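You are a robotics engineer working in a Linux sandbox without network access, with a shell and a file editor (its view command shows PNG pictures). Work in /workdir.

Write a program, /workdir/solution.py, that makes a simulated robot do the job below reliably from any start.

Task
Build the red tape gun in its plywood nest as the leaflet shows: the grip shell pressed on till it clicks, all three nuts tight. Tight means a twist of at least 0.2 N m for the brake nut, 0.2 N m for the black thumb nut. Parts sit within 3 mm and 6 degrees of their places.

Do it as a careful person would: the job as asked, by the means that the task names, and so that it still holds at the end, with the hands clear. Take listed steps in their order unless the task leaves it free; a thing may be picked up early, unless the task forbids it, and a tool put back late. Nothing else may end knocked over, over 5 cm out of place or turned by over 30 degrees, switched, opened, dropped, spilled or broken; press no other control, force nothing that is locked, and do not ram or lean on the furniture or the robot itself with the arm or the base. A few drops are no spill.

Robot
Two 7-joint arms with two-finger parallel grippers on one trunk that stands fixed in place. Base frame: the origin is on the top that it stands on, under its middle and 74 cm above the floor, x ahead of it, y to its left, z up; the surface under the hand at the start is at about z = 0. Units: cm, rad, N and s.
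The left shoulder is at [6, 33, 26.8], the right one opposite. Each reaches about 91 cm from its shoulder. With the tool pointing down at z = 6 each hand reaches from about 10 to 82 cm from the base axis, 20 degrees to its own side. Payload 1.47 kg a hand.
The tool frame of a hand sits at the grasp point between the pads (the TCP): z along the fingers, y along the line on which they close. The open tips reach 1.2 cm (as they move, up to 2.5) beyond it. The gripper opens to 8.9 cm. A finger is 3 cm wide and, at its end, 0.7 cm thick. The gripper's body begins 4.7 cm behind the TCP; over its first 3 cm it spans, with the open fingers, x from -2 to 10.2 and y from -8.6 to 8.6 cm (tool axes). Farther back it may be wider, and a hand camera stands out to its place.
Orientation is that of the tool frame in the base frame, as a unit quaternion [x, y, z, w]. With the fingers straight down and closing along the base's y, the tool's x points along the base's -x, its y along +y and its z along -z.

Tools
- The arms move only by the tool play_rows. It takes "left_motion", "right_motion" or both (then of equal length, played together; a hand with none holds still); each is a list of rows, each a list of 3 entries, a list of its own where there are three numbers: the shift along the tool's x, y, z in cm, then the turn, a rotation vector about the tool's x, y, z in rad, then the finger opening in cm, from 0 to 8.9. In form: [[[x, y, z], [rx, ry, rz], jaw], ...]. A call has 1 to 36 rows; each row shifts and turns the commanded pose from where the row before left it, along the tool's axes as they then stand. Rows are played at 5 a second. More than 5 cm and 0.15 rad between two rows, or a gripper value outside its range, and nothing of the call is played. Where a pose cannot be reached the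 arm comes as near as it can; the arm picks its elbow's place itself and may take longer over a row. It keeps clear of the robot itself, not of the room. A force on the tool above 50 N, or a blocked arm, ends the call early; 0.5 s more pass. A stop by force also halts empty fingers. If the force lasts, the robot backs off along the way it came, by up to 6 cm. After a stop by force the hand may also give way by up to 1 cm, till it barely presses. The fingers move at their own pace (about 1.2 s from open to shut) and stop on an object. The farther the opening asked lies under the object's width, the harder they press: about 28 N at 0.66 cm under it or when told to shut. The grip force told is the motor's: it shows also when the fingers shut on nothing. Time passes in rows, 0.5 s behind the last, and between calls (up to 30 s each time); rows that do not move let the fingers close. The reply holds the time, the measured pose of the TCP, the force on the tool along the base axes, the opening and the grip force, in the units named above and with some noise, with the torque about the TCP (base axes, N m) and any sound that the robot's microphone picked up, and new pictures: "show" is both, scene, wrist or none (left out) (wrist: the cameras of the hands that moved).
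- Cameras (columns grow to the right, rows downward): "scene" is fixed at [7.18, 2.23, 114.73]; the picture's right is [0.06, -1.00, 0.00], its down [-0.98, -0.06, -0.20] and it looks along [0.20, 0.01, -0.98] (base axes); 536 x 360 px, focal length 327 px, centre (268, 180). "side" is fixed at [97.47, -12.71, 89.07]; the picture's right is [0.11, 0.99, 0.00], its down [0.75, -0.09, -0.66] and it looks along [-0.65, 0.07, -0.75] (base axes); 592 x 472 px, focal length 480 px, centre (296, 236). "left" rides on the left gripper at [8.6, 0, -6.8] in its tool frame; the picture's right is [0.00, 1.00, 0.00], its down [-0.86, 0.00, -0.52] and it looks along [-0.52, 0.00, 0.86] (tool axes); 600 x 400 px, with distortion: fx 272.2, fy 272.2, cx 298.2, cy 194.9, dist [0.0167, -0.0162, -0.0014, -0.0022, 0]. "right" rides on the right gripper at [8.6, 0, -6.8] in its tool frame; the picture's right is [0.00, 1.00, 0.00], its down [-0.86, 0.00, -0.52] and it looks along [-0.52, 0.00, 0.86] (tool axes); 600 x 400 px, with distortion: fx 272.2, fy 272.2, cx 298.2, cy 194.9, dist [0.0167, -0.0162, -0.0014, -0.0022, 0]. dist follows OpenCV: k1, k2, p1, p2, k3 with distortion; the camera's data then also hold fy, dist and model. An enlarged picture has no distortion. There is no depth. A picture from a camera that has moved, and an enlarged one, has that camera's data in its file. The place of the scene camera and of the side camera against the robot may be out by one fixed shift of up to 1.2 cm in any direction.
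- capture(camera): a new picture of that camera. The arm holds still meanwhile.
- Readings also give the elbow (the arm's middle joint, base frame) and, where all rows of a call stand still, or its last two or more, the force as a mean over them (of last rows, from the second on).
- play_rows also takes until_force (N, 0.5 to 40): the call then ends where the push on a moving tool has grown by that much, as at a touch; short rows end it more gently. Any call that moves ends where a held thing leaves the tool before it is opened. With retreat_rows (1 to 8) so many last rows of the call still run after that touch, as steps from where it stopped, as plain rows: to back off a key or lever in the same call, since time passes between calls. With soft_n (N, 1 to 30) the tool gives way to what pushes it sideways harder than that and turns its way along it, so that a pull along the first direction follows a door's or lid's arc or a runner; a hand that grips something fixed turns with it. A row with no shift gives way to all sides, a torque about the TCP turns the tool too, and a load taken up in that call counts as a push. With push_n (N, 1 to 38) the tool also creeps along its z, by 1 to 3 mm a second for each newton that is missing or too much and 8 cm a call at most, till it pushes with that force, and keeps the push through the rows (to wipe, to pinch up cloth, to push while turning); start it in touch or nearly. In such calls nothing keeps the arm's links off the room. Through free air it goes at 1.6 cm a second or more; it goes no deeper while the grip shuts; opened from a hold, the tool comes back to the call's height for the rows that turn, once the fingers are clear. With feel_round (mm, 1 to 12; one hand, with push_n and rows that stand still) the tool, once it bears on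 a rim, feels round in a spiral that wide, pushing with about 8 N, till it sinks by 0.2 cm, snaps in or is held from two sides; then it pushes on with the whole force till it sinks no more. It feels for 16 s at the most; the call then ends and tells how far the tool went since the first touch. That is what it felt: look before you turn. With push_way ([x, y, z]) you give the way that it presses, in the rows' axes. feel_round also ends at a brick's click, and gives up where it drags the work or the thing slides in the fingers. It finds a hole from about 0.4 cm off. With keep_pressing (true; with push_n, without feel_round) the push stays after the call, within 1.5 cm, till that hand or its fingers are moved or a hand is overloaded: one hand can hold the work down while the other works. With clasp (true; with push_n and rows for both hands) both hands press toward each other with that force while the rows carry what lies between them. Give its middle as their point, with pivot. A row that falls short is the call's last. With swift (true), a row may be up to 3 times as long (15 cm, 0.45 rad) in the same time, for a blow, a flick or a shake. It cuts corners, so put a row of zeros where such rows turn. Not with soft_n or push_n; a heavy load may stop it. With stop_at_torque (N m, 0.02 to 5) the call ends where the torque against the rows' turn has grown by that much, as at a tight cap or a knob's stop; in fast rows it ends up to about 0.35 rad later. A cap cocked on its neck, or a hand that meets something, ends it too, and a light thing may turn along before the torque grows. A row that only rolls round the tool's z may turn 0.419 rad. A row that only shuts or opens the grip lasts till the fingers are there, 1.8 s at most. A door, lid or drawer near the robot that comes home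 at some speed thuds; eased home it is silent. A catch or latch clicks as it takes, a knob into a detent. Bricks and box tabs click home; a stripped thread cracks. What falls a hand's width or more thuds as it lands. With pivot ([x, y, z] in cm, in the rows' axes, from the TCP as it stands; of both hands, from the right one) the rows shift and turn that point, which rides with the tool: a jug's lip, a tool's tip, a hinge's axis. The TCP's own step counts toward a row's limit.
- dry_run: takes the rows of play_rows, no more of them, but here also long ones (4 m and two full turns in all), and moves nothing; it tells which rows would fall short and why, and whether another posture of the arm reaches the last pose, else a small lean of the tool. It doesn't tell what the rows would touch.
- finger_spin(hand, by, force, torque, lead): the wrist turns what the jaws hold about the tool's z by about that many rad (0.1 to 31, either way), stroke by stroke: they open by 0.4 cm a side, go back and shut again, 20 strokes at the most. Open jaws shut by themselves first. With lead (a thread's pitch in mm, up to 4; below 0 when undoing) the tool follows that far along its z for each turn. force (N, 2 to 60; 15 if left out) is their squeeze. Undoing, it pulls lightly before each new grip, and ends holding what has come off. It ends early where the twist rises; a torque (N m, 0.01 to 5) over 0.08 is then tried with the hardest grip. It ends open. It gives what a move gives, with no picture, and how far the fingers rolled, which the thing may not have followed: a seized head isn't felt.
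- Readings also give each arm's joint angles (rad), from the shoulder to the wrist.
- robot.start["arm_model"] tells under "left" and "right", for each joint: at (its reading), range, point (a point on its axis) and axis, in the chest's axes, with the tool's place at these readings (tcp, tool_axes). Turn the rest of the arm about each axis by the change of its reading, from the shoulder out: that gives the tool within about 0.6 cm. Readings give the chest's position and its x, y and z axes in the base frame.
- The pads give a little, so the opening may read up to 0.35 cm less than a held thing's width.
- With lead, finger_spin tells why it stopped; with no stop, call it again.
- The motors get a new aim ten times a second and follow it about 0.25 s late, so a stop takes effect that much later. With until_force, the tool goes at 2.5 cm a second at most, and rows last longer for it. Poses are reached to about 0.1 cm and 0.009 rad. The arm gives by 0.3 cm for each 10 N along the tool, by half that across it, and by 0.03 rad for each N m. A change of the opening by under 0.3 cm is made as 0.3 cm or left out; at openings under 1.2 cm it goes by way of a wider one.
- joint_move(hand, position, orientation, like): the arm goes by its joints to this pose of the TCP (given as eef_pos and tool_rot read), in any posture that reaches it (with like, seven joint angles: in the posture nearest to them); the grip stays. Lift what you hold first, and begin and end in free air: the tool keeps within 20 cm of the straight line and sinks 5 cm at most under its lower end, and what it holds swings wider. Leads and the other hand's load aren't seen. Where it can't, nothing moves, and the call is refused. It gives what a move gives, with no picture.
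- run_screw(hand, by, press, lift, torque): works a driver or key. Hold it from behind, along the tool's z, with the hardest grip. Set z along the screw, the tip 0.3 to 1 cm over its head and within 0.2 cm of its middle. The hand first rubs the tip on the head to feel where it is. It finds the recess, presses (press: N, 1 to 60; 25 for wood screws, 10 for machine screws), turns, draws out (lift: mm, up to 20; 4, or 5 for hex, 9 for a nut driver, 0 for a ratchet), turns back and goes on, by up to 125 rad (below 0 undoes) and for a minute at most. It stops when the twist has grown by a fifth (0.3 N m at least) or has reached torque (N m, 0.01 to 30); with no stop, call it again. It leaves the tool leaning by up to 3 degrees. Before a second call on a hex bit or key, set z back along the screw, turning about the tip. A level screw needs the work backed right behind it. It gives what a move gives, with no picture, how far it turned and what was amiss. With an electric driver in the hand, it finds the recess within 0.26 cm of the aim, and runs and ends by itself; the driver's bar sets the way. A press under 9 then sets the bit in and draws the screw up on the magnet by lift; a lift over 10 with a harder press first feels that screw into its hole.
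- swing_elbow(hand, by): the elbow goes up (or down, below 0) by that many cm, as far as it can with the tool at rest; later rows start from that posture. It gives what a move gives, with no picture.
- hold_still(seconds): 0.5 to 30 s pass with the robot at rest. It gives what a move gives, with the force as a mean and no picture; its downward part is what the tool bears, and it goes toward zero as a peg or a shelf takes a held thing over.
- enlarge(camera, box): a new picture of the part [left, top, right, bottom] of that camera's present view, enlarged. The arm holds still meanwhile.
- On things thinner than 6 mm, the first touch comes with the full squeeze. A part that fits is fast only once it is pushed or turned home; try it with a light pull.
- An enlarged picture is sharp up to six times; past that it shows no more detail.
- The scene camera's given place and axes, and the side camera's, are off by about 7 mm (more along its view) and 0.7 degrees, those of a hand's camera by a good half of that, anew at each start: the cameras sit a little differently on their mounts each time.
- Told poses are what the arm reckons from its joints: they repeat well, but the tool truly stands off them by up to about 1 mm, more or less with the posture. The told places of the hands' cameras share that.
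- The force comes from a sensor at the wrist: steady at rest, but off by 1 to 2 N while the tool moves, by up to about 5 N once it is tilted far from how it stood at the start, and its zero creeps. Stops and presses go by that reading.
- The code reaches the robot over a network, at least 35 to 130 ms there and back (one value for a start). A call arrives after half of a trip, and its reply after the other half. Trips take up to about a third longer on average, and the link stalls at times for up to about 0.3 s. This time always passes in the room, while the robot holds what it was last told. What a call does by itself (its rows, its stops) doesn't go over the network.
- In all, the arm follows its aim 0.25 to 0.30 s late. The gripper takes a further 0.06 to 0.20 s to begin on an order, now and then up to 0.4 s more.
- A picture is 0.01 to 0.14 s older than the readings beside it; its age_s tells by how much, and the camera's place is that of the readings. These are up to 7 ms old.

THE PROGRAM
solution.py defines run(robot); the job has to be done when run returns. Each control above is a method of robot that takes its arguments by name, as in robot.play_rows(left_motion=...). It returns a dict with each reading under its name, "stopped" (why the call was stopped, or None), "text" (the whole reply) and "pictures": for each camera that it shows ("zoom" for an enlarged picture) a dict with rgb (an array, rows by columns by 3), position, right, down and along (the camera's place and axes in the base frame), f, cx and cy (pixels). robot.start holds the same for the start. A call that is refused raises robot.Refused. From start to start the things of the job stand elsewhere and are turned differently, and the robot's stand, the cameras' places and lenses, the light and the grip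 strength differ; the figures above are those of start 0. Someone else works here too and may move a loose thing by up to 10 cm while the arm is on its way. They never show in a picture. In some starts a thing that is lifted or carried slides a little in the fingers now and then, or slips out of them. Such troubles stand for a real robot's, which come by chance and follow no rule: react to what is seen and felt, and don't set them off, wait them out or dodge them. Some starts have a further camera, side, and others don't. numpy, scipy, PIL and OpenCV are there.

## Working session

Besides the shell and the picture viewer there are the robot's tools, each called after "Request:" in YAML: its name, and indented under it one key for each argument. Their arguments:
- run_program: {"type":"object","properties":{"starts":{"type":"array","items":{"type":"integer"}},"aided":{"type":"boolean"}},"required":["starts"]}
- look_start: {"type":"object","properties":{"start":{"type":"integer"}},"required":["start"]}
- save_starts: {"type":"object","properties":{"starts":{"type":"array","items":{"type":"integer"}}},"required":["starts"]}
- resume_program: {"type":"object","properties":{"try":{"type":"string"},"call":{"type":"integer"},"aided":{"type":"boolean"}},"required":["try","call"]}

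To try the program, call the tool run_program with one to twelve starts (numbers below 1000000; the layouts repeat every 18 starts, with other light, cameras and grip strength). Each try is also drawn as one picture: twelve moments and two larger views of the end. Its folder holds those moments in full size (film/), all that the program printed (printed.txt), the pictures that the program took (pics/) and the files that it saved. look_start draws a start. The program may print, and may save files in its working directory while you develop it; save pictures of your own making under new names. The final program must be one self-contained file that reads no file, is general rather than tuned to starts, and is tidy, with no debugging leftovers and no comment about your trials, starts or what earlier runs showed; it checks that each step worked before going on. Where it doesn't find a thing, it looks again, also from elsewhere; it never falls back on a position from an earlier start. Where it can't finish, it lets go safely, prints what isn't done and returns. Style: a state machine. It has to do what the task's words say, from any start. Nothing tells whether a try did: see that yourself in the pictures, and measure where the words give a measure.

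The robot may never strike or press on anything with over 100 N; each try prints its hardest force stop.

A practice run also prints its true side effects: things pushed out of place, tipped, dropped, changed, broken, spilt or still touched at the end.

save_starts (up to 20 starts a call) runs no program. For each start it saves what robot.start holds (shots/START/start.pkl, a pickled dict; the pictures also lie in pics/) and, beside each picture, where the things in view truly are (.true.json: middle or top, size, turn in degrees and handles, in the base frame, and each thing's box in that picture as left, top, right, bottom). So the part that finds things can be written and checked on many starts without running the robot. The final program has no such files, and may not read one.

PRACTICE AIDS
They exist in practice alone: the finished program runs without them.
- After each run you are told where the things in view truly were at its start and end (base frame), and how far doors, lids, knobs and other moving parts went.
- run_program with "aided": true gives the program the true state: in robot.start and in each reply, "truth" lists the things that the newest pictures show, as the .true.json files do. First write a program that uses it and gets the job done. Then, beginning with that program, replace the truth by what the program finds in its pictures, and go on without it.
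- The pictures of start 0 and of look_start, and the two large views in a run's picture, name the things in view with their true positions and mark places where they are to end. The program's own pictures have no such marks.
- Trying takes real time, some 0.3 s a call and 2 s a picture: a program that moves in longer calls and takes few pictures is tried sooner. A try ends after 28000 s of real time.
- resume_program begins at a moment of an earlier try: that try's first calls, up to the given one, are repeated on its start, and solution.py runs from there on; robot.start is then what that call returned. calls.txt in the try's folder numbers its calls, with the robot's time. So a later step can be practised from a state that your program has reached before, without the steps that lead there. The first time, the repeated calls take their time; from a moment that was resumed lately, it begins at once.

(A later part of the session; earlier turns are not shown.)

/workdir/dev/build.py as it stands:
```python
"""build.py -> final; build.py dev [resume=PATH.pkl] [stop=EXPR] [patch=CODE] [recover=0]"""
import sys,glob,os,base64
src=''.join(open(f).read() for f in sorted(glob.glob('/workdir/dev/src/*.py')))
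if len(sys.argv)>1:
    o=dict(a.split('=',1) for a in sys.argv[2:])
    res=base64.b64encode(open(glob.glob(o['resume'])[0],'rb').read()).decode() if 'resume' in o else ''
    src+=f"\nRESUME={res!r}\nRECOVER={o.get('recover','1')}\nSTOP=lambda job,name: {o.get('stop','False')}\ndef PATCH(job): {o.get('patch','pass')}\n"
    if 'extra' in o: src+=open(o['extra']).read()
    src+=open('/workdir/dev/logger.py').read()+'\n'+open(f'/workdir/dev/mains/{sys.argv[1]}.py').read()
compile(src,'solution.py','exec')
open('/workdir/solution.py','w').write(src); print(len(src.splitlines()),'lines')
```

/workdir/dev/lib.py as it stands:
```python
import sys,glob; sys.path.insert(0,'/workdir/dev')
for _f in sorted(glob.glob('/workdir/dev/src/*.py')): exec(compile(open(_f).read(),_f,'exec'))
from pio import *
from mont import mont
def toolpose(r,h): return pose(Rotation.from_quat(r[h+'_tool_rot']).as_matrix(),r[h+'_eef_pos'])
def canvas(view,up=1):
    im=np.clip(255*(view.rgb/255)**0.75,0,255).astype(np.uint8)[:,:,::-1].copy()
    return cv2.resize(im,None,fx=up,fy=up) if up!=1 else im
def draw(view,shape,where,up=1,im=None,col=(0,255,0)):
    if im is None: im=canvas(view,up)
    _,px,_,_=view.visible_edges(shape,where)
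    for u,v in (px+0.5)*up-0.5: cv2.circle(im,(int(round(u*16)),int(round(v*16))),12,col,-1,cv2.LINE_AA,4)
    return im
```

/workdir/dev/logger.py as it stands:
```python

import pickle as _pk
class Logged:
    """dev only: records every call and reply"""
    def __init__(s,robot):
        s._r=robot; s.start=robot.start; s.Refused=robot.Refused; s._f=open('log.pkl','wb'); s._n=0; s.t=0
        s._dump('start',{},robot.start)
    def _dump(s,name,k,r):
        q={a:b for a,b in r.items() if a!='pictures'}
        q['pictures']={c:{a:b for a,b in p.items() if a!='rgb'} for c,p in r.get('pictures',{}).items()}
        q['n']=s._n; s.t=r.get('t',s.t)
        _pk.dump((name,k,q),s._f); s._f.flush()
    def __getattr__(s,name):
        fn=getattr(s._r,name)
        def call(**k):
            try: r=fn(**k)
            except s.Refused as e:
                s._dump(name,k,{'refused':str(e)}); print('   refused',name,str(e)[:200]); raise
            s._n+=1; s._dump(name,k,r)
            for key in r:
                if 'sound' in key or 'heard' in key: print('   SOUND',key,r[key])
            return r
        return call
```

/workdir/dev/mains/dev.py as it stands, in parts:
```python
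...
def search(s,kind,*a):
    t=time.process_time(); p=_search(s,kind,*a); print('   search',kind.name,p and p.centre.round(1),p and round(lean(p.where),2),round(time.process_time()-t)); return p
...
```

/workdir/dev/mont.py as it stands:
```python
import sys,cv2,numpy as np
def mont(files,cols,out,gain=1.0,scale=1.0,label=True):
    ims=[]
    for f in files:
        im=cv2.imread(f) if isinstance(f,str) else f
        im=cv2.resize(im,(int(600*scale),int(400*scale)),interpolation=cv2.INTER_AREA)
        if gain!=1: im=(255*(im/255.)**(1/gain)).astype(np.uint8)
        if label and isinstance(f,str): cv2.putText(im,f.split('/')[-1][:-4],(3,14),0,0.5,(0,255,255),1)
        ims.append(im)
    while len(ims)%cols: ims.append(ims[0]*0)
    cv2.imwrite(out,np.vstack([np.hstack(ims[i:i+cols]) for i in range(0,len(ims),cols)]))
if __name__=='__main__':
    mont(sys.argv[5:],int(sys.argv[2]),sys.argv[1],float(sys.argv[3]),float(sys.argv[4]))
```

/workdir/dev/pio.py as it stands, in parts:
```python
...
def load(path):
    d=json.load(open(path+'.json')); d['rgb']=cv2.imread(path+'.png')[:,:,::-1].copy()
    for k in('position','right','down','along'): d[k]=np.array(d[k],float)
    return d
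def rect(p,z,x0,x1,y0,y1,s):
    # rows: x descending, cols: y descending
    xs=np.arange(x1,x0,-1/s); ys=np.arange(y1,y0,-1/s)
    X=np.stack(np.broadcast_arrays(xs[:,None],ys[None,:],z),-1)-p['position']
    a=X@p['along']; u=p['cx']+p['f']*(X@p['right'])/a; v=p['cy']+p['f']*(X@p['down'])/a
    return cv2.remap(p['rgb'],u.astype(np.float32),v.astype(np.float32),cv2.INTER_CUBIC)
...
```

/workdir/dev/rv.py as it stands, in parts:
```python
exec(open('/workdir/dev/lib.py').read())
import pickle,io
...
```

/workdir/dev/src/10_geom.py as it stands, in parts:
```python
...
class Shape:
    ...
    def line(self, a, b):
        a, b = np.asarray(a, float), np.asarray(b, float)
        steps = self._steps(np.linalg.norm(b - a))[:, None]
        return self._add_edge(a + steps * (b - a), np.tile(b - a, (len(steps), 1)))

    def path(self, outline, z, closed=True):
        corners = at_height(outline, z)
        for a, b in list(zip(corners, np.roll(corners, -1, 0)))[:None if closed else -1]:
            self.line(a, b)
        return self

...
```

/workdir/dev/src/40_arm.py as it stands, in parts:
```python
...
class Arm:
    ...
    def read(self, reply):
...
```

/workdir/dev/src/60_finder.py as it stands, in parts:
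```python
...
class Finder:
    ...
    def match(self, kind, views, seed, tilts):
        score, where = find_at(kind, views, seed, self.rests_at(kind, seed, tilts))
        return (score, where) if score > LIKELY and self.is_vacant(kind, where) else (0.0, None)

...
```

Request:
resume_program:
  try: "016_start4"
  call: 515
  aided: true

```text
start 4: the program ran to its end; ended at 896 s after 32 calls; force stops 0; side effects: tg nut1 is still touched; picture: runs/018_start4/film.png
truly, at the start (base frame, cm): brake pad middle [27.5, 38.0, 2.0], turned -90.0 degrees; tape hub middle [18.2, 11.4, 2.0], turned 42.0 degrees; blue tape roll middle [21.0, -10.1, 2.4], turned -86.0 degrees; brake spring middle [18.9, 23.3, 0.6], turned 153.0 degrees; brass washer middle [27.5, 26.2, 2.0], turned -90.0 degrees; tape guide middle [16.7, 45.1, 2.5], turned 69.0 degrees; tape wiper middle [33.3, 30.8, 3.5], turned -19.0 degrees; rubber roller middle [30.3, 19.4, 2.5], turned -25.0 degrees; spacer sleeve middle [41.5, 32.2, 3.6], turned -13.0 degrees; spacer sleeve middle [49.6, 19.9, 2.6], turned 53.0 degrees; side plate middle [43.9, -24.5, 1.4], turned -92.0 degrees; brake nut middle [36.5, -15.2, 0.8], turned -145.0 degrees; black thumb nut middle [57.1, -25.0, 0.8], turned -102.0 degrees; black thumb nut middle [25.0, -30.3, 0.8], turned -75.0 degrees; grip shell middle [36.6, -38.4, 0.9], turned 70.0 degrees; tape gun leaflet middle [62.0, 3.4, 13.3], turned -90.0 degrees
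truly, at the end (base frame, cm): brake pad middle [27.5, 38.0, 2.0], turned -90.0 degrees; tape hub middle [18.2, 11.4, 2.0], turned 42.0 degrees; blue tape roll middle [21.0, -10.1, 2.4], turned -86.0 degrees; brake spring middle [18.9, 23.3, 0.6], turned 153.0 degrees; brass washer middle [27.5, 26.2, 2.0], turned -90.0 degrees; tape guide middle [41.2, 0.6, 3.7], turned -90.0 degrees; tape wiper middle [43.1, -6.8, 3.9], turned -90.0 degrees; rubber roller middle [40.7, -1.6, 3.7], turned -42.0 degrees; spacer sleeve middle [37.9, 3.4, 3.8], turned -43.0 degrees; side plate middle [40.4, -1.4, 6.6], turned -90.0 degrees; brake nut middle [36.5, -15.2, 0.8], turned -145.0 degrees; black thumb nut middle [57.1, -25.0, 0.8], turned -102.0 degrees; black thumb nut middle [37.9, 3.4, 9.5], turned -60.0 degrees; grip shell middle [32.7, 9.7, 3.6], turned 90.0 degrees; tape gun frame middle [36.4, 4.0, 5.0], turned -90.0 degrees; tape gun leaflet middle [62.0, 3.4, 13.3], turned -90.0 degrees
 last: engage 547
```

```bash
cd /workdir; grep -v "^   mv" runs/018_start4/out.txt | cut -c1-370
```

```text
HOP (0, 0) at [0.009 0.011] z -0.14 [-0.4 -0.1  0.6] True
{'stopped': 'stopped in row 2 (right hand): it sank and bears again, or is held from two sides; the commanded pose is now the measured one', 't': 851.4, 'the right tool went since the first touch': [-0.07, -0.13, -0.57], 'stopped in row 2 (right hand)': 'it sank and bears again, or is held from two sides; the commanded pose is now the measured one', 'truth': [{'name':
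FEEL at [-0.071 -0.129] z -0.67 [-0.2  0.6  0.8]
   fit black thumb nut v0 s=0.59 d=[-0.09 -0.04 -0.02] r=[-0.002 -0.017 -0.002]
   fit black thumb nut v0 s=0.60 d=[-0.08 -0.04 -0.03] r=[-0.003 -0.02  -0.002]
   fit frame v0 s=0.48 d=[ 0.05 -0.04 -0.02] r=[-0.    -0.001 -0.   ]
HOP (0.05, 0.05) at [ 0.006 -0.049] z -0.12 [-0.6 -0.1  0.8] True
{'stopped': 'stopped in row 2 (right hand): it sank and bears again, or is held from two sides; the commanded pose is now the measured one', 't': 860.9, 'the right tool went since the first touch': [-0.1, -0.09, -0.59], 'stopped in row 2 (right hand)': 'it sank and bears again, or is held from two sides; the commanded pose is now the measured one', 'truth': [{'name': 
FEEL at [-0.07  -0.136] z -0.72 [-0.1  0.2  0.9]
   fit black thumb nut v2 s=0.60 d=[-0.08 -0.05 -0.03] r=[-0.002 -0.026 -0.002]
   fit black thumb nut v2 s=0.60 d=[-0.07 -0.04 -0.04] r=[-0.003 -0.029 -0.005]
   fit frame v2 s=0.59 d=[ 0.01 -0.03 -0.01] r=[-0.    -0.     0.002]
HOP (-0.25, 0.05) at [-0.276  0.008] z -0.09 [-0.7  0.   0.9] True
{'stopped': 'stopped in row 2 (right hand): it sank and bears again, or is held from two sides; the commanded pose is now the measured one', 't': 872.1, 'the right tool went since the first touch': [0.18, -0.19, -0.62], 'stopped in row 2 (right hand)': 'it sank and bears again, or is held from two sides; the commanded pose is now the measured one', 'truth': [{'name': 
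FEEL at [-0.104 -0.174] z -0.68 [-0.7  1.2  0.8]
   fit black thumb nut v4 s=0.60 d=[-0.06 -0.05 -0.03] r=[-0.001 -0.036 -0.006]
   fit black thumb nut v4 s=0.61 d=[-0.06 -0.04 -0.04] r=[-0.002 -0.041 -0.01 ]
   fit frame v4 s=0.53 d=[ 0.   -0.04 -0.01] r=[-0.002 -0.001 -0.003]
HOP (0, 0) at [-0.034 -0.025] z -0.08 [-0.3  0.   0.6] True
{'stopped': 'stopped in row 2 (right hand): it sank and bears again, or is held from two sides; the commanded pose is now the measured one', 't': 881.6, 'the right tool went since the first touch': [-0.09, -0.12, -0.62], 'stopped in row 2 (right hand)': 'it sank and bears again, or is held from two sides; the commanded pose is now the measured one', 'truth': [{'name':
FEEL at [-0.122 -0.15 ] z -0.68 [-0.3  0.   0.8]
   fit black thumb nut v6 s=0.60 d=[-0.06 -0.04 -0.03] r=[-0.002 -0.039 -0.005]
   fit black thumb nut v6 s=0.61 d=[-0.05 -0.04 -0.04] r=[-0.003 -0.044 -0.01 ]
   fit frame v6 s=0.61 d=[-0.   -0.06 -0.01] r=[-0.    -0.001  0.001]
HOP (0.1, 0.1) at [0.016 0.045] z -0.09 [-0.6  0.1  0.5] True
{'stopped': 'stopped in row 2 (right hand): it sank and bears again, or is held from two sides; the commanded pose is now the measured one', 't': 893.0, 'the right tool went since the first touch': [-0.24, -0.24, -0.62], 'stopped in row 2 (right hand)': 'it sank and bears again, or is held from two sides; the commanded pose is now the measured one', 'truth': [{'name':
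FEEL at [-0.174 -0.143] z -0.7 [0.4 0.4 0.4]
   fit black thumb nut v8 s=0.61 d=[-0.06 -0.04 -0.04] r=[-0.002 -0.044 -0.004]
   fit black thumb nut v8 s=0.63 d=[-0.05 -0.04 -0.05] r=[-0.003 -0.052 -0.005]
   fit frame v8 s=0.61 d=[-0.03 -0.04 -0.01] r=[-0.    -0.001 -0.001]
[547 t=895.5 cpu=1] engage black thumb nut
```

```bash
cd /workdir; grep -n -B12 -A22 "left the tool" runs/016_start4/out.txt | cut -c1-200 | head -90; grep -h "fit" runs/016_start*/out.txt | awk '{print}' | grep -v frame | python -c "
import sys,re
for l in sys.stdin:
    m=re.search(r'd=\[(.*?)\] r=\[(.*?)\]',l); d=[float(x) for x in m[1].split()]; r=[float(x) for x in m[2].split()]
    if max(map(abs,d))>0.17 : print(l.rstrip())
"
```

```text
48-   press 0.21 [-1.5 -2.8 10.2]
49-   press 0.2 [-2.9 -5.2 16. ]
50-   SOUND heard snap
51-   press 0.07 [-4.2 -6.2 20.1]
52-[270 t=478.2 cpu=123] inspect grip shell
53-   fit grip shell v63 s=0.53 d=[ 0.08 -0.01 -0.04] r=[ 0.009 -0.028  0.005]
54-[276 t=485.2 cpu=123] choose_part tape wiper
55-[276 t=485.2 cpu=123] approach tape wiper
56-[280 t=497.4 cpu=123] locate tape wiper
57-   fit tape wiper v65 s=0.66 d=[-0.01 -0.03 -0.01] r=[ 0.003  0.    -0.005]
58-   fit tape wiper v66 s=0.67 d=[ 0.02 -0.   -0.01] r=[-0.001 -0.    -0.001]
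59-[283 t=499.3 cpu=124] grasp tape wiper
60:   mv l to z=13.53 err=[ 0.07  0.02 -0.01] rot=[0. 0. 0.] F=[-0.1  0.  -0.2] w=0.0 stopped in row 6 (left hand): the held thing left the tool; the commanded pose is now the measured one
61:TROUBLE the left arm was stopped on its way: stopped in row 6 (left hand): the held thing left the tool; the commanded pose is now the measured one
62-[289 t=510.5 cpu=124] seek tape wiper
63-   search tape wiper [32.9 30.8  3.5] 0.0 2
64-[298 t=530.8 cpu=126] approach tape wiper
65-[300 t=536.8 cpu=126] locate tape wiper
66-   fit tape wiper v70 s=0.67 d=[ 0.03 -0.02 -0.01] r=[ 0.001 -0.    -0.   ]
67-   fit tape wiper v71 s=0.66 d=[-0.    0.02 -0.01] r=[-0.    -0.001 -0.002]
68-[303 t=538.6 cpu=126] grasp tape wiper
69-[307 t=546.4 cpu=126] carry tape wiper
70-[309 t=551.5 cpu=126] align tape wiper
71-   fit tape wiper v72 s=0.61 d=[-0.    0.02  0.02] r=[-0.005  0.001  0.005]
72-   fit tape wiper v72 s=0.62 d=[-0.03  0.03  0.05] r=[-0.006 -0.     0.005]
73-   fit frame v72 s=0.78 d=[ 0.07 -0.02 -0.03] r=[ 0.001  0.    -0.003]
74-   fit tape wiper v74 s=0.59 d=[-0.01  0.02  0.02] r=[-0.005  0.001  0.005]
75-   fit tape wiper v74 s=0.60 d=[-0.03  0.02  0.05] r=[-0.005  0.     0.005]
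76-   fit frame v74 s=0.79 d=[ 0.04  0.01 -0.04] r=[ 0.002  0.    -0.003]
77-[316 t=557.4 cpu=126] engage tape wiper
78-   mv l to z=10.01 err=[-0.04 -0.01  0.09] rot=[-0.001 -0.001  0.005] F=[ 0.4 -0.1 -0.1] w=1.04 
79-[317 t=559.9 cpu=126] lower tape wiper
80-   mv l to z=6.86 err=[-0.03 -0.01  0.03] rot=[-0.004 -0.001  0.005] F=[ 0.6 -0.4 -0.1] w=1.04 
81-[318 t=563.2 cpu=126] let_go tape wiper
82-[320 t=566.6 cpu=126] inspect tape wiper
83-   fit tape wiper v76 s=0.66 d=[-0.02  0.02  0.11] r=[-0.016 -0.003  0.001]
   fit tape guide v74 s=0.57 d=[-0.13  0.01  0.27] r=[-0.001 -0.046 -0.013]
   fit spacer sleeve v106 s=0.63 d=[-0.07  0.02  0.19] r=[-0.007  0.004  0.   ]
   fit side plate v114 s=0.54 d=[-0.26  0.01  0.31] r=[ 0.033 -0.019 -0.002]
   fit side plate v107 s=0.52 d=[-0.22  0.06  0.18] r=[ 0.035 -0.024 -0.005]
   fit brake spring v157 s=0.45 d=[-0.2  -0.    0.21] r=[-0.005  0.032  0.   ]
```

```bash
cd /workdir && python dev/mont.py /tmp/m.jpg 3 1.3 1.0 shots/{0,5,9,12,15,17}/pics/000_scene.png; grep "^\[" runs/016_start5/out.txt | awk '{print $2,$4,$5,$6}' | tr '\n' ';' | cut -c1-4200
```

```text
t=0.0 start grip shell;t=2.5 find_frame grip shell;t=11.2 calibrate grip shell;t=84.8 take_stock grip shell;t=451.3 choose_part grip shell;t=451.3 approach grip shell;t=459.8 locate grip shell;t=461.7 grasp grip shell;t=469.5 carry grip shell;t=476.8 align grip shell;t=482.6 engage grip shell;t=485.2 lower grip shell;t=486.6 let_go grip shell;t=490.5 press grip shell;t=504.8 inspect grip shell;t=512.1 choose_part tape wiper;t=512.1 approach tape wiper;t=517.2 locate tape wiper;t=519.0 grasp tape wiper;t=527.0 carry tape wiper;t=532.5 align tape wiper;t=538.3 engage tape wiper;t=540.7 lower tape wiper;t=544.0 let_go tape wiper;t=547.6 inspect tape wiper;t=553.8 choose_part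 tape guide;t=553.8 approach tape guide;t=565.1 locate tape guide;t=567.0 grasp tape guide;t=575.0 carry tape guide;t=585.0 align tape guide;t=590.4 engage tape guide;t=592.9 lower tape guide;t=596.1 let_go tape guide;t=600.1 inspect tape guide;t=606.9 choose_part rubber roller;t=606.9 approach rubber roller;t=623.3 locate rubber roller;t=625.3 grasp rubber roller;t=633.6 carry rubber roller;t=639.3 align rubber roller;t=644.6 engage rubber roller;t=647.1 lower rubber roller;t=650.1 let_go rubber roller;t=653.9 inspect rubber roller;t=660.5 choose_part spacer sleeve;t=660.5 approach spacer sleeve;t=666.2 locate spacer sleeve;t=668.1 grasp spacer sleeve;t=676.5 carry spacer sleeve;t=680.9 align spacer sleeve;t=686.1 engage spacer sleeve;t=688.5 lower spacer sleeve;t=696.5 let_go spacer sleeve;t=700.1 inspect spacer sleeve;t=705.8 choose_part spacer sleeve;t=705.8 approach spacer sleeve;t=712.2 locate spacer sleeve;t=713.9 grasp spacer sleeve;t=721.9 carry spacer sleeve;t=726.5 align spacer sleeve;t=731.8 engage spacer sleeve;t=734.1 lower spacer sleeve;t=739.4 let_go spacer sleeve;t=742.8 inspect spacer sleeve;t=749.3 choose_part side plate;t=749.3 approach side plate;t=752.8 locate side plate;t=754.6 grasp side plate;t=761.6 carry side plate;t=765.7 align side plate;t=770.9 engage side plate;t=773.3 lower side plate;t=775.0 let_go side plate;t=778.5 inspect side plate;t=784.8 choose_part black thumb;t=784.8 approach black thumb;t=793.2 locate black thumb;t=795.3 grasp black thumb;t=802.6 carry black thumb;t=807.2 align black thumb;t=812.7 engage black thumb;t=815.1 lower black thumb;t=816.3 tighten black thumb;t=983.2 let_go black thumb;t=986.6 inspect black thumb;t=993.1 choose_part black thumb;t=993.1 approach black thumb;t=999.8 locate black thumb;t=1002.1 grasp black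 thumb;t=1009.5 carry black thumb;t=1014.9 align black thumb;t=1020.2 engage black thumb;t=1022.6 lower black thumb;t=1023.9 tighten black thumb;t=1190.3 let_go black thumb;t=1193.7 inspect black thumb;t=1200.4 choose_part brake pad;t=1200.4 approach brake pad;t=1205.9 locate brake pad;t=1208.0 grasp brake pad;t=1215.4 carry brake pad;t=1221.3 align brake pad;t=1226.6 engage brake pad;t=1229.0 lower brake pad;t=1234.1 let_go brake pad;t=1237.6 inspect brake pad;t=1245.0 choose_part tape hub;t=1245.0 approach tape hub;t=1262.0 locate tape hub;t=1264.3 grasp tape hub;t=1272.0 carry tape hub;t=1275.1 align tape hub;t=1280.4 engage tape hub;t=1282.8 lower tape hub;t=1288.5 let_go tape hub;t=1292.5 inspect tape hub;t=1299.4 choose_part tape roll;t=1299.4 approach tape roll;t=1310.3 locate tape roll;t=1312.3 grasp tape roll;t=1320.1 carry tape roll;t=1325.4 align tape roll;t=1330.7 engage tape roll;t=1333.1 lower tape roll;t=1335.5 let_go tape roll;t=1338.9 inspect tape roll;t=1345.7 choose_part brake spring;t=1345.7 approach brake spring;t=1349.6 locate brake spring;t=1351.6 grasp brake spring;t=1359.0 carry brake spring;t=1364.0 align brake spring;t=1369.8 engage brake spring;t=1372.3 lower brake spring;t=1377.8 let_go brake spring;t=1381.2 inspect brake spring;t=1387.6 choose_part brass washer;t=1387.6 approach brass washer;t=1391.8 locate brass washer;t=1394.0 grasp brass washer;t=1401.6 carry brass washer;t=1406.3 align brass washer;t=1411.6 engage brass washer;t=1414.0 lower brass washer;t=1416.3 let_go brass washer;t=1419.7 inspect brass washer;t=1426.3 choose_part brake nut;t=1426.3 approach brake nut;t=1433.1 locate brake nut;t=1435.1 grasp brake nut;t=1443.0 carry brake nut;t=1448.6 ali
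```

View /tmp/m.jpg

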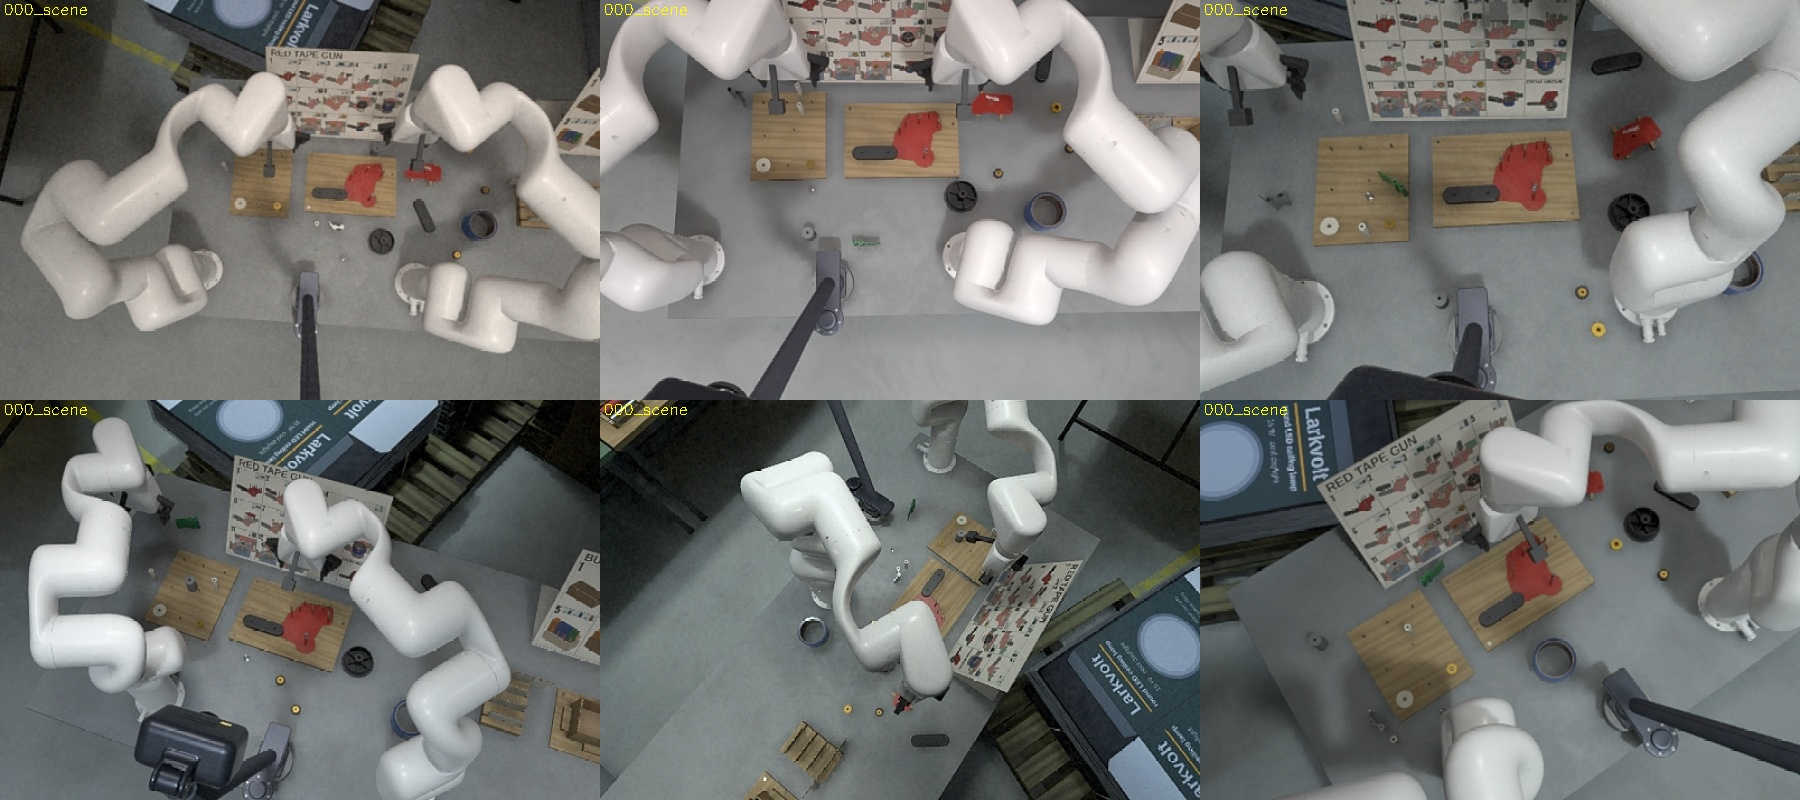

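```bash
cd /workdir && cat > /tmp/a.py <<'EOF'
exec(open('/workdir/dev/lib.py').read())
import json
ims=[]
for s in (0,1,2,4,7,10,12,13,15,16,17,5):
    cam='side' if os.path.exists(f'shots/{s}/pics/000_side.png') and s in (0,1,2,4) else 'scene'
    p=load(f'shots/{s}/pics/000_{cam}')
    T={}
    for c in ('scene','side','left','right'):
        f=f'shots/{s}/pics/000_{c}.true.json'
        if os.path.exists(f):
            d=json.load(open(f)); d=d if isinstance(d,list) else d.get('things',d)
            for t in d: T[t['name']]=t
    y0=T['brass washer']['middle'][1]-25 if 'brass washer' in T else 0
    im=rect(p,0,-5,80,y0-100,y0+20,4)[:,:,::-1].copy()
    im=(255*(im/255.)**0.7).astype(np.uint8)
    for dy in (-40,-50,-60,-70): cv2.line(im,((20-dy)*4,0),((20-dy)*4,340),(0,255,255) if dy==-50 else (255,255,0),1)
    cv2.putText(im,f'{s} {y0:.0f}',(3,14),0,.5,(0,255,255),1); ims.append(im[:340,:480])
cv2.imwrite('/tmp/m.jpg',np.vstack([np.hstack(ims[i:i+4]) for i in range(0,12,4)]))
EOF
python /tmp/a.py
```

```text
Traceback (most recent call last):
  File "/tmp/a.py", line 13, in <module>
    y0=T['brass washer']['middle'][1]-25 if 'brass washer' in T else 0
       ~~~~~~~~~~~~~~~~~^^^^^^^^^^
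KeyError: 'middle'
```

View /tmp/m.jpg

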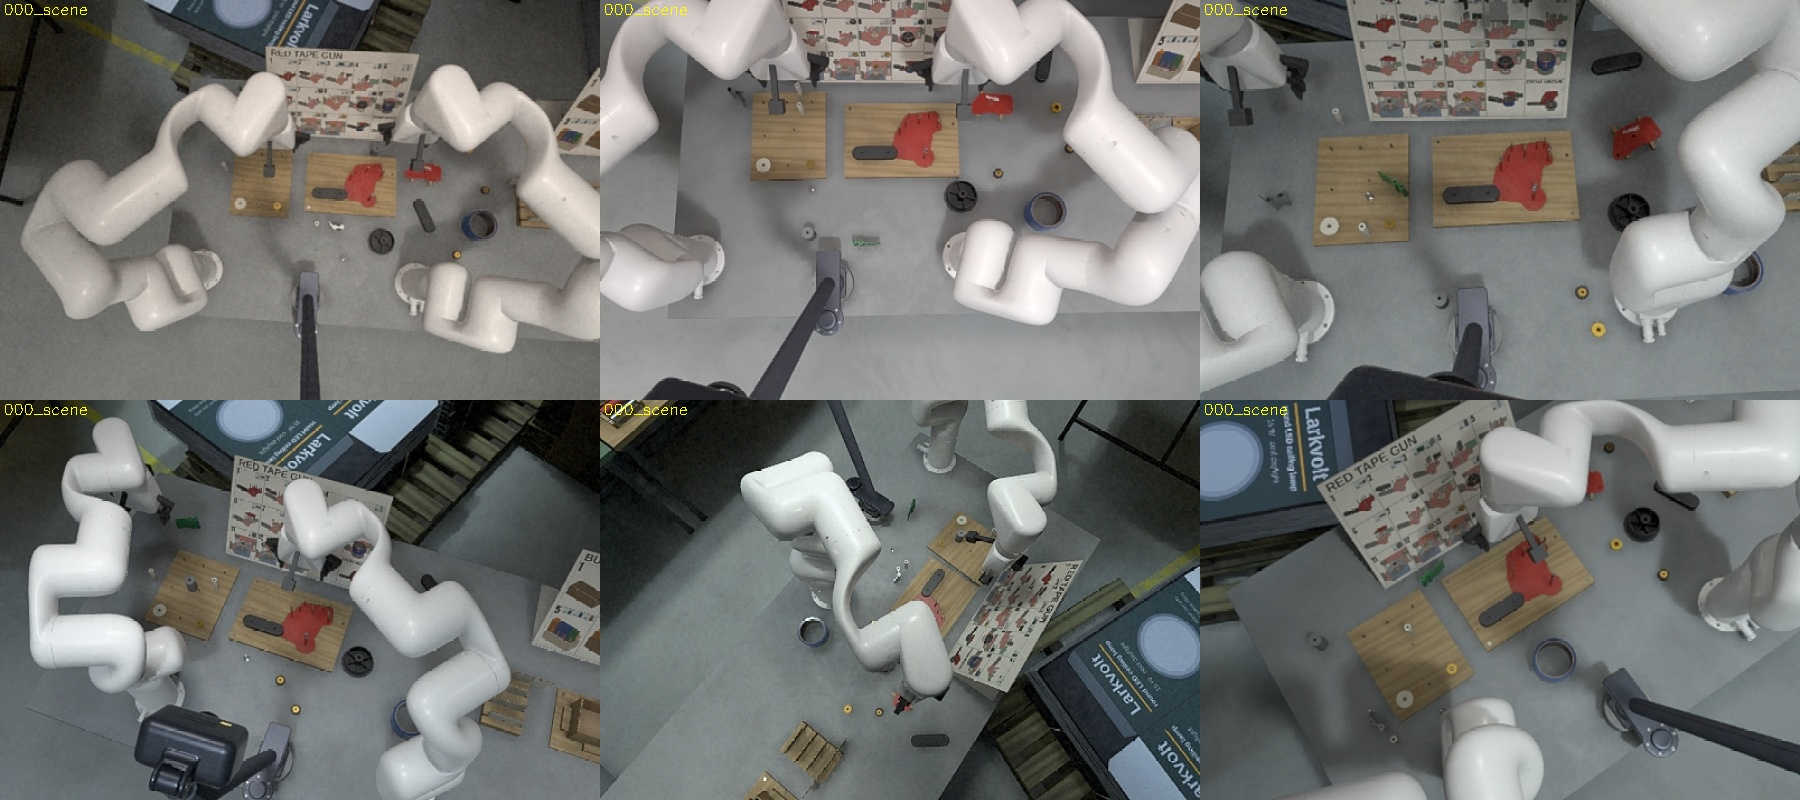

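```bash
cd /workdir && head -c 400 shots/1/pics/000_scene.true.json; sed -i "s/T\['brass washer'\]\['middle'\]\[1\]/[v for k,v in T['brass washer'].items() if isinstance(v,list)][0][1]/" /tmp/a.py; python /tmp/a.py
```

```text
{"time_s": 0.0, "things": [{"name": "brake pad", "centre": [16.6, 18.2, 2.0], "size": [3.6, 3.6, 0.4], "yaw": -91.0, "tilt": 0, "foot_top_z": [1.8, 2.2], "box": [131, 208, 147, 222]}, {"name": "tape hub", "centre": [27.0, -44.6, 2.0], "size": [8.6, 8.6, 4.0], "yaw": 173.0, "tilt": 0, "foot_top_z": [0.0, 4.0], "box": [377, 177, 412, 211]}, {"name": "blue tape roll", "centre": [11.6, -50.3, 2.4], "s
```

View /tmp/m.jpg

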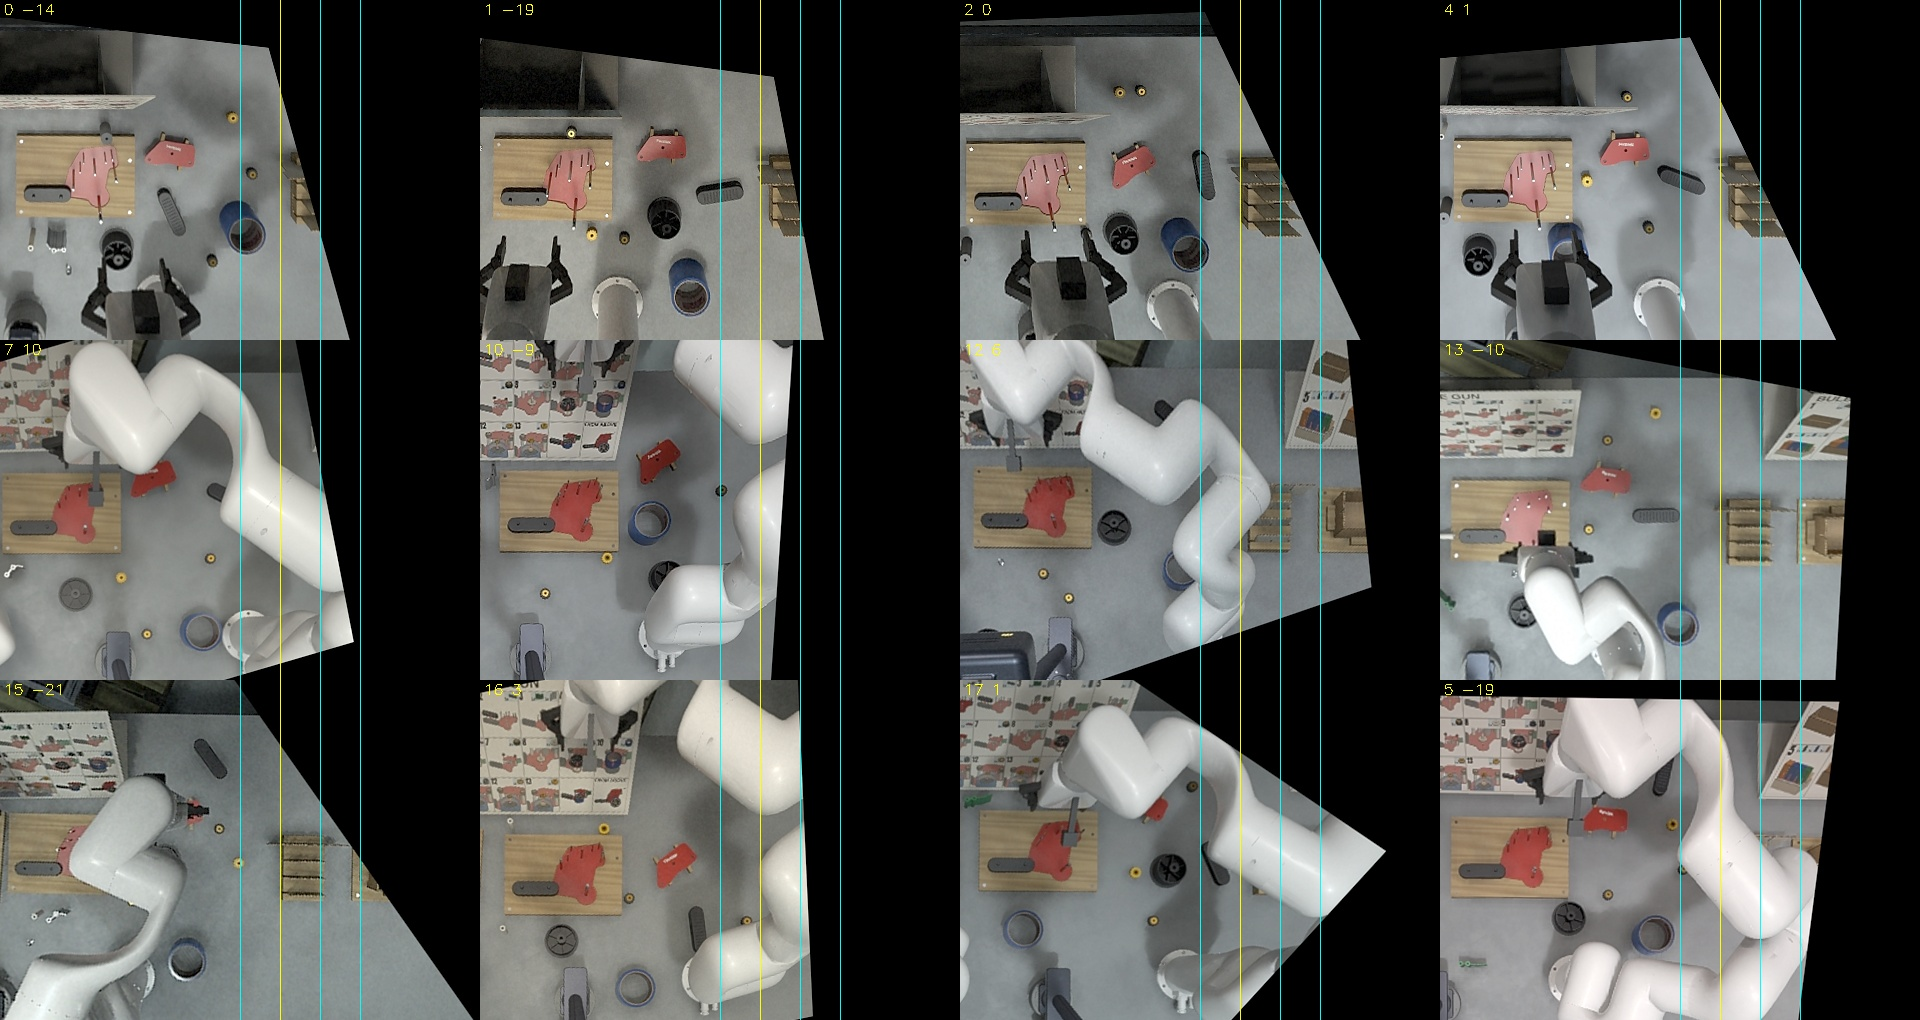

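```bash
cd /workdir && cat > dev/stats.py <<'EOF'
import sys,re,glob,collections
S=collections.defaultdict(list)
for f in sum((glob.glob(a) for a in sys.argv[1:]),[]):
    st=None; last=None
    for l in open(f):
        m=re.match(r'\[\d+ t=.*?\] (\w+)',l)
        if m: st=m[1]; last=None
        m=re.match(r'   fit (.*?) v(\d+) s=([\d.]+)',l)
        if m:
            if last==(m[1],m[2]): S[st,m[1]][-1]=max(S[st,m[1]][-1],float(m[3]))
            else: S[st,m[1]].append(float(m[3]))
            last=(m[1],m[2])
for k in sorted(S):
    v=sorted(S[k]); print(f'{k[0]:8s}{k[1]:16s} n={len(v):3d} med={v[len(v)//2]:.2f} low:',*[f'{x:.2f}'[1:] for x in v[:8]])
EOF
python dev/stats.py 'runs/016_start*/out.txt' 'runs/01[345]_start0/printed.txt'; (nohup sh -c 'while true; do echo $(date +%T) $(free -m | sed -n 2p) $(ps -eo rss,comm --sort=-rss | sed -n 2,7p | tr "\n" " "); sleep 60; done' > /tmp/mem.log 2>&1 &)
```

```text
align   black thumb nut  n= 18 med=0.56 low: .38 .42 .43 .43 .54 .54 .55 .55
align   brake nut        n= 10 med=0.59 low: .37 .39 .58 .58 .59 .59 .59 .59
align   brake pad        n=  4 med=0.70 low: .69 .69 .70 .70
align   brake spring     n=  4 med=0.46 low: .40 .40 .46 .48
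align   brass washer     n=  4 med=0.64 low: .63 .63 .64 .65
align   frame            n=114 med=0.60 low: .25 .26 .27 .28 .33 .36 .44 .45
align   grip shell       n= 10 med=0.38 low: .30 .32 .34 .35 .37 .38 .40 .41
align   rubber roller    n= 10 med=0.63 low: .47 .47 .58 .59 .60 .63 .63 .63
align   side plate       n=  8 med=0.54 low: .50 .52 .53 .53 .54 .55 .55 .56
align   spacer sleeve    n= 18 med=0.57 low: .32 .35 .49 .49 .51 .52 .53 .55
align   tape guide       n= 10 med=0.61 low: .56 .56 .57 .57 .60 .61 .62 .63
align   tape hub         n=  4 med=0.42 low: .40 .42 .42 .43
align   tape roll        n=  4 med=0.61 low: .58 .60 .61 .61
align   tape wiper       n= 10 med=0.51 low: .44 .45 .48 .50 .50 .51 .53 .54
inspect black thumb nut  n=  5 med=0.50 low: .33 .49 .50 .65 .66
inspect brake nut        n=  1 med=0.57 low: .57
inspect brake pad        n=  2 med=0.79 low: .56 .79
inspect brake spring     n=  2 med=0.52 low: .43 .52
inspect brass washer     n=  2 med=0.74 low: .69 .74
inspect grip shell       n=  5 med=0.53 low: .30 .44 .53 .53 .57
inspect rubber roller    n=  5 med=0.68 low: .51 .54 .68 .78 .78
inspect side plate       n=  4 med=0.61 low: .53 .55 .61 .63
inspect spacer sleeve    n=  9 med=0.70 low: .63 .64 .68 .69 .70 .74 .75 .78
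inspect tape guide       n=  5 med=0.66 low: .48 .51 .66 .67 .74
inspect tape hub         n=  2 med=0.48 low: .35 .48
inspect tape roll        n=  2 med=0.67 low: .49 .67
inspect tape wiper       n=  5 med=0.56 low: .42 .54 .56 .65 .66
locate  black thumb nut  n= 23 med=0.52 low: .42 .43 .45 .47 .48 .49 .49 .49
locate  brake nut        n=  4 med=0.71 low: .48 .48 .71 .75
locate  brake pad        n=  4 med=0.76 low: .72 .75 .76 .78
locate  brake spring     n=  4 med=0.51 low: .38 .48 .51 .52
locate  brass washer     n=  4 med=0.71 low: .62 .70 .71 .75
locate  grip shell       n= 11 med=0.43 low: .23 .38 .38 .40 .42 .43 .47 .47
locate  rubber roller    n= 10 med=0.69 low: .55 .55 .62 .67 .67 .69 .71 .74
locate  side plate       n=  8 med=0.66 low: .56 .60 .63 .66 .66 .67 .68 .70
locate  spacer sleeve    n= 19 med=0.72 low: .54 .56 .58 .59 .66 .69 .71 .71
locate  tape guide       n= 15 med=0.61 low: .09 .56 .56 .58 .59 .60 .60 .61
locate  tape hub         n=  6 med=0.45 low: .43 .45 .45 .45 .47 .50
locate  tape roll        n=  4 med=0.64 low: .56 .60 .64 .64
locate  tape wiper       n= 11 med=0.66 low: .52 .53 .56 .59 .64 .66 .66 .66
```

```bash
cd /workdir && grep -h "fit grip shell" runs/016_start3/out.txt runs/016_start1/out.txt| cut -c1-120; grep "fit tape hub" runs/016_start5/out.txt | cut -c1-120; python dev/mont.py /tmp/m.jpg 3 1 1 runs/016_start3/fit_0{51,56,57,58,60,62}.jpg $(grep "fit tape hub" runs/016_start5/out.txt | sed -E 's/.* v([0-9]+) .*/runs\/016_start5\/fit_\1.jpg/' | uniq | sed -n '1p;3p;5p')
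```

```text
   fit grip shell v51 s=0.40 d=[ 0.08 -0.02  0.01] r=[-0.001  0.     0.003]
   fit grip shell v52 s=0.23 d=[-0.07 -0.08 -0.  ] r=[-0.001 -0.     0.014]
   fit grip shell v56 s=0.43 d=[0.04 0.01 0.01] r=[-0.001  0.     0.002]
   fit grip shell v57 s=0.38 d=[-0.06 -0.09 -0.01] r=[-0.001 -0.001 -0.004]
   fit grip shell v58 s=0.35 d=[ 0.05 -0.    0.01] r=[-0.     0.029 -0.002]
   fit grip shell v58 s=0.35 d=[ 0.05 -0.    0.01] r=[-0.002  0.03  -0.002]
   fit grip shell v60 s=0.31 d=[0.05 0.   0.01] r=[-0.001  0.03  -0.004]
   fit grip shell v60 s=0.32 d=[ 0.12  0.02 -0.09] r=[-0.01   0.045  0.   ]
   fit grip shell v62 s=0.30 d=[-0.01 -0.03  0.15] r=[-0.012  0.021 -0.014]
   fit grip shell v47 s=0.38 d=[ 0.04 -0.05  0.01] r=[-0.001  0.    -0.004]
   fit grip shell v48 s=0.47 d=[ 0.01 -0.03 -0.  ] r=[-0.002  0.    -0.   ]
   fit grip shell v49 s=0.33 d=[0.01 0.04 0.01] r=[ 0.006  0.008 -0.002]
   fit grip shell v49 s=0.34 d=[ 0.09 -0.01 -0.13] r=[ 0.     0.027 -0.001]
   fit grip shell v51 s=0.31 d=[ 0.01  0.03 -0.  ] r=[ 0.006  0.011 -0.003]
   fit grip shell v51 s=0.38 d=[ 0.08 -0.01 -0.12] r=[-0.006  0.027 -0.   ]
   fit grip shell v53 s=0.44 d=[ 0.03 -0.06 -0.06] r=[ 0.008 -0.027  0.011]
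   fit tape hub v137 s=0.47 d=[-0.   -0.    0.02] r=[-0.001  0.    -0.   ]
   fit tape hub v138 s=0.45 d=[ 0.    0.01 -0.02] r=[-0.001  0.    -0.   ]
   fit tape hub v139 s=0.41 d=[-0.01  0.02 -0.01] r=[ 0.001  0.017 -0.   ]
   fit tape hub v139 s=0.42 d=[-0.01  0.02 -0.01] r=[ 0.001  0.017 -0.   ]
   fit tape hub v141 s=0.40 d=[-0.01  0.02 -0.01] r=[ 0.001  0.017 -0.   ]
   fit tape hub v141 s=0.40 d=[-0.01  0.02 -0.02] r=[ 0.001  0.018 -0.   ]
   fit tape hub v143 s=0.35 d=[-0.07  0.15 -0.09] r=[-0.016 -0.009 -0.   ]
```

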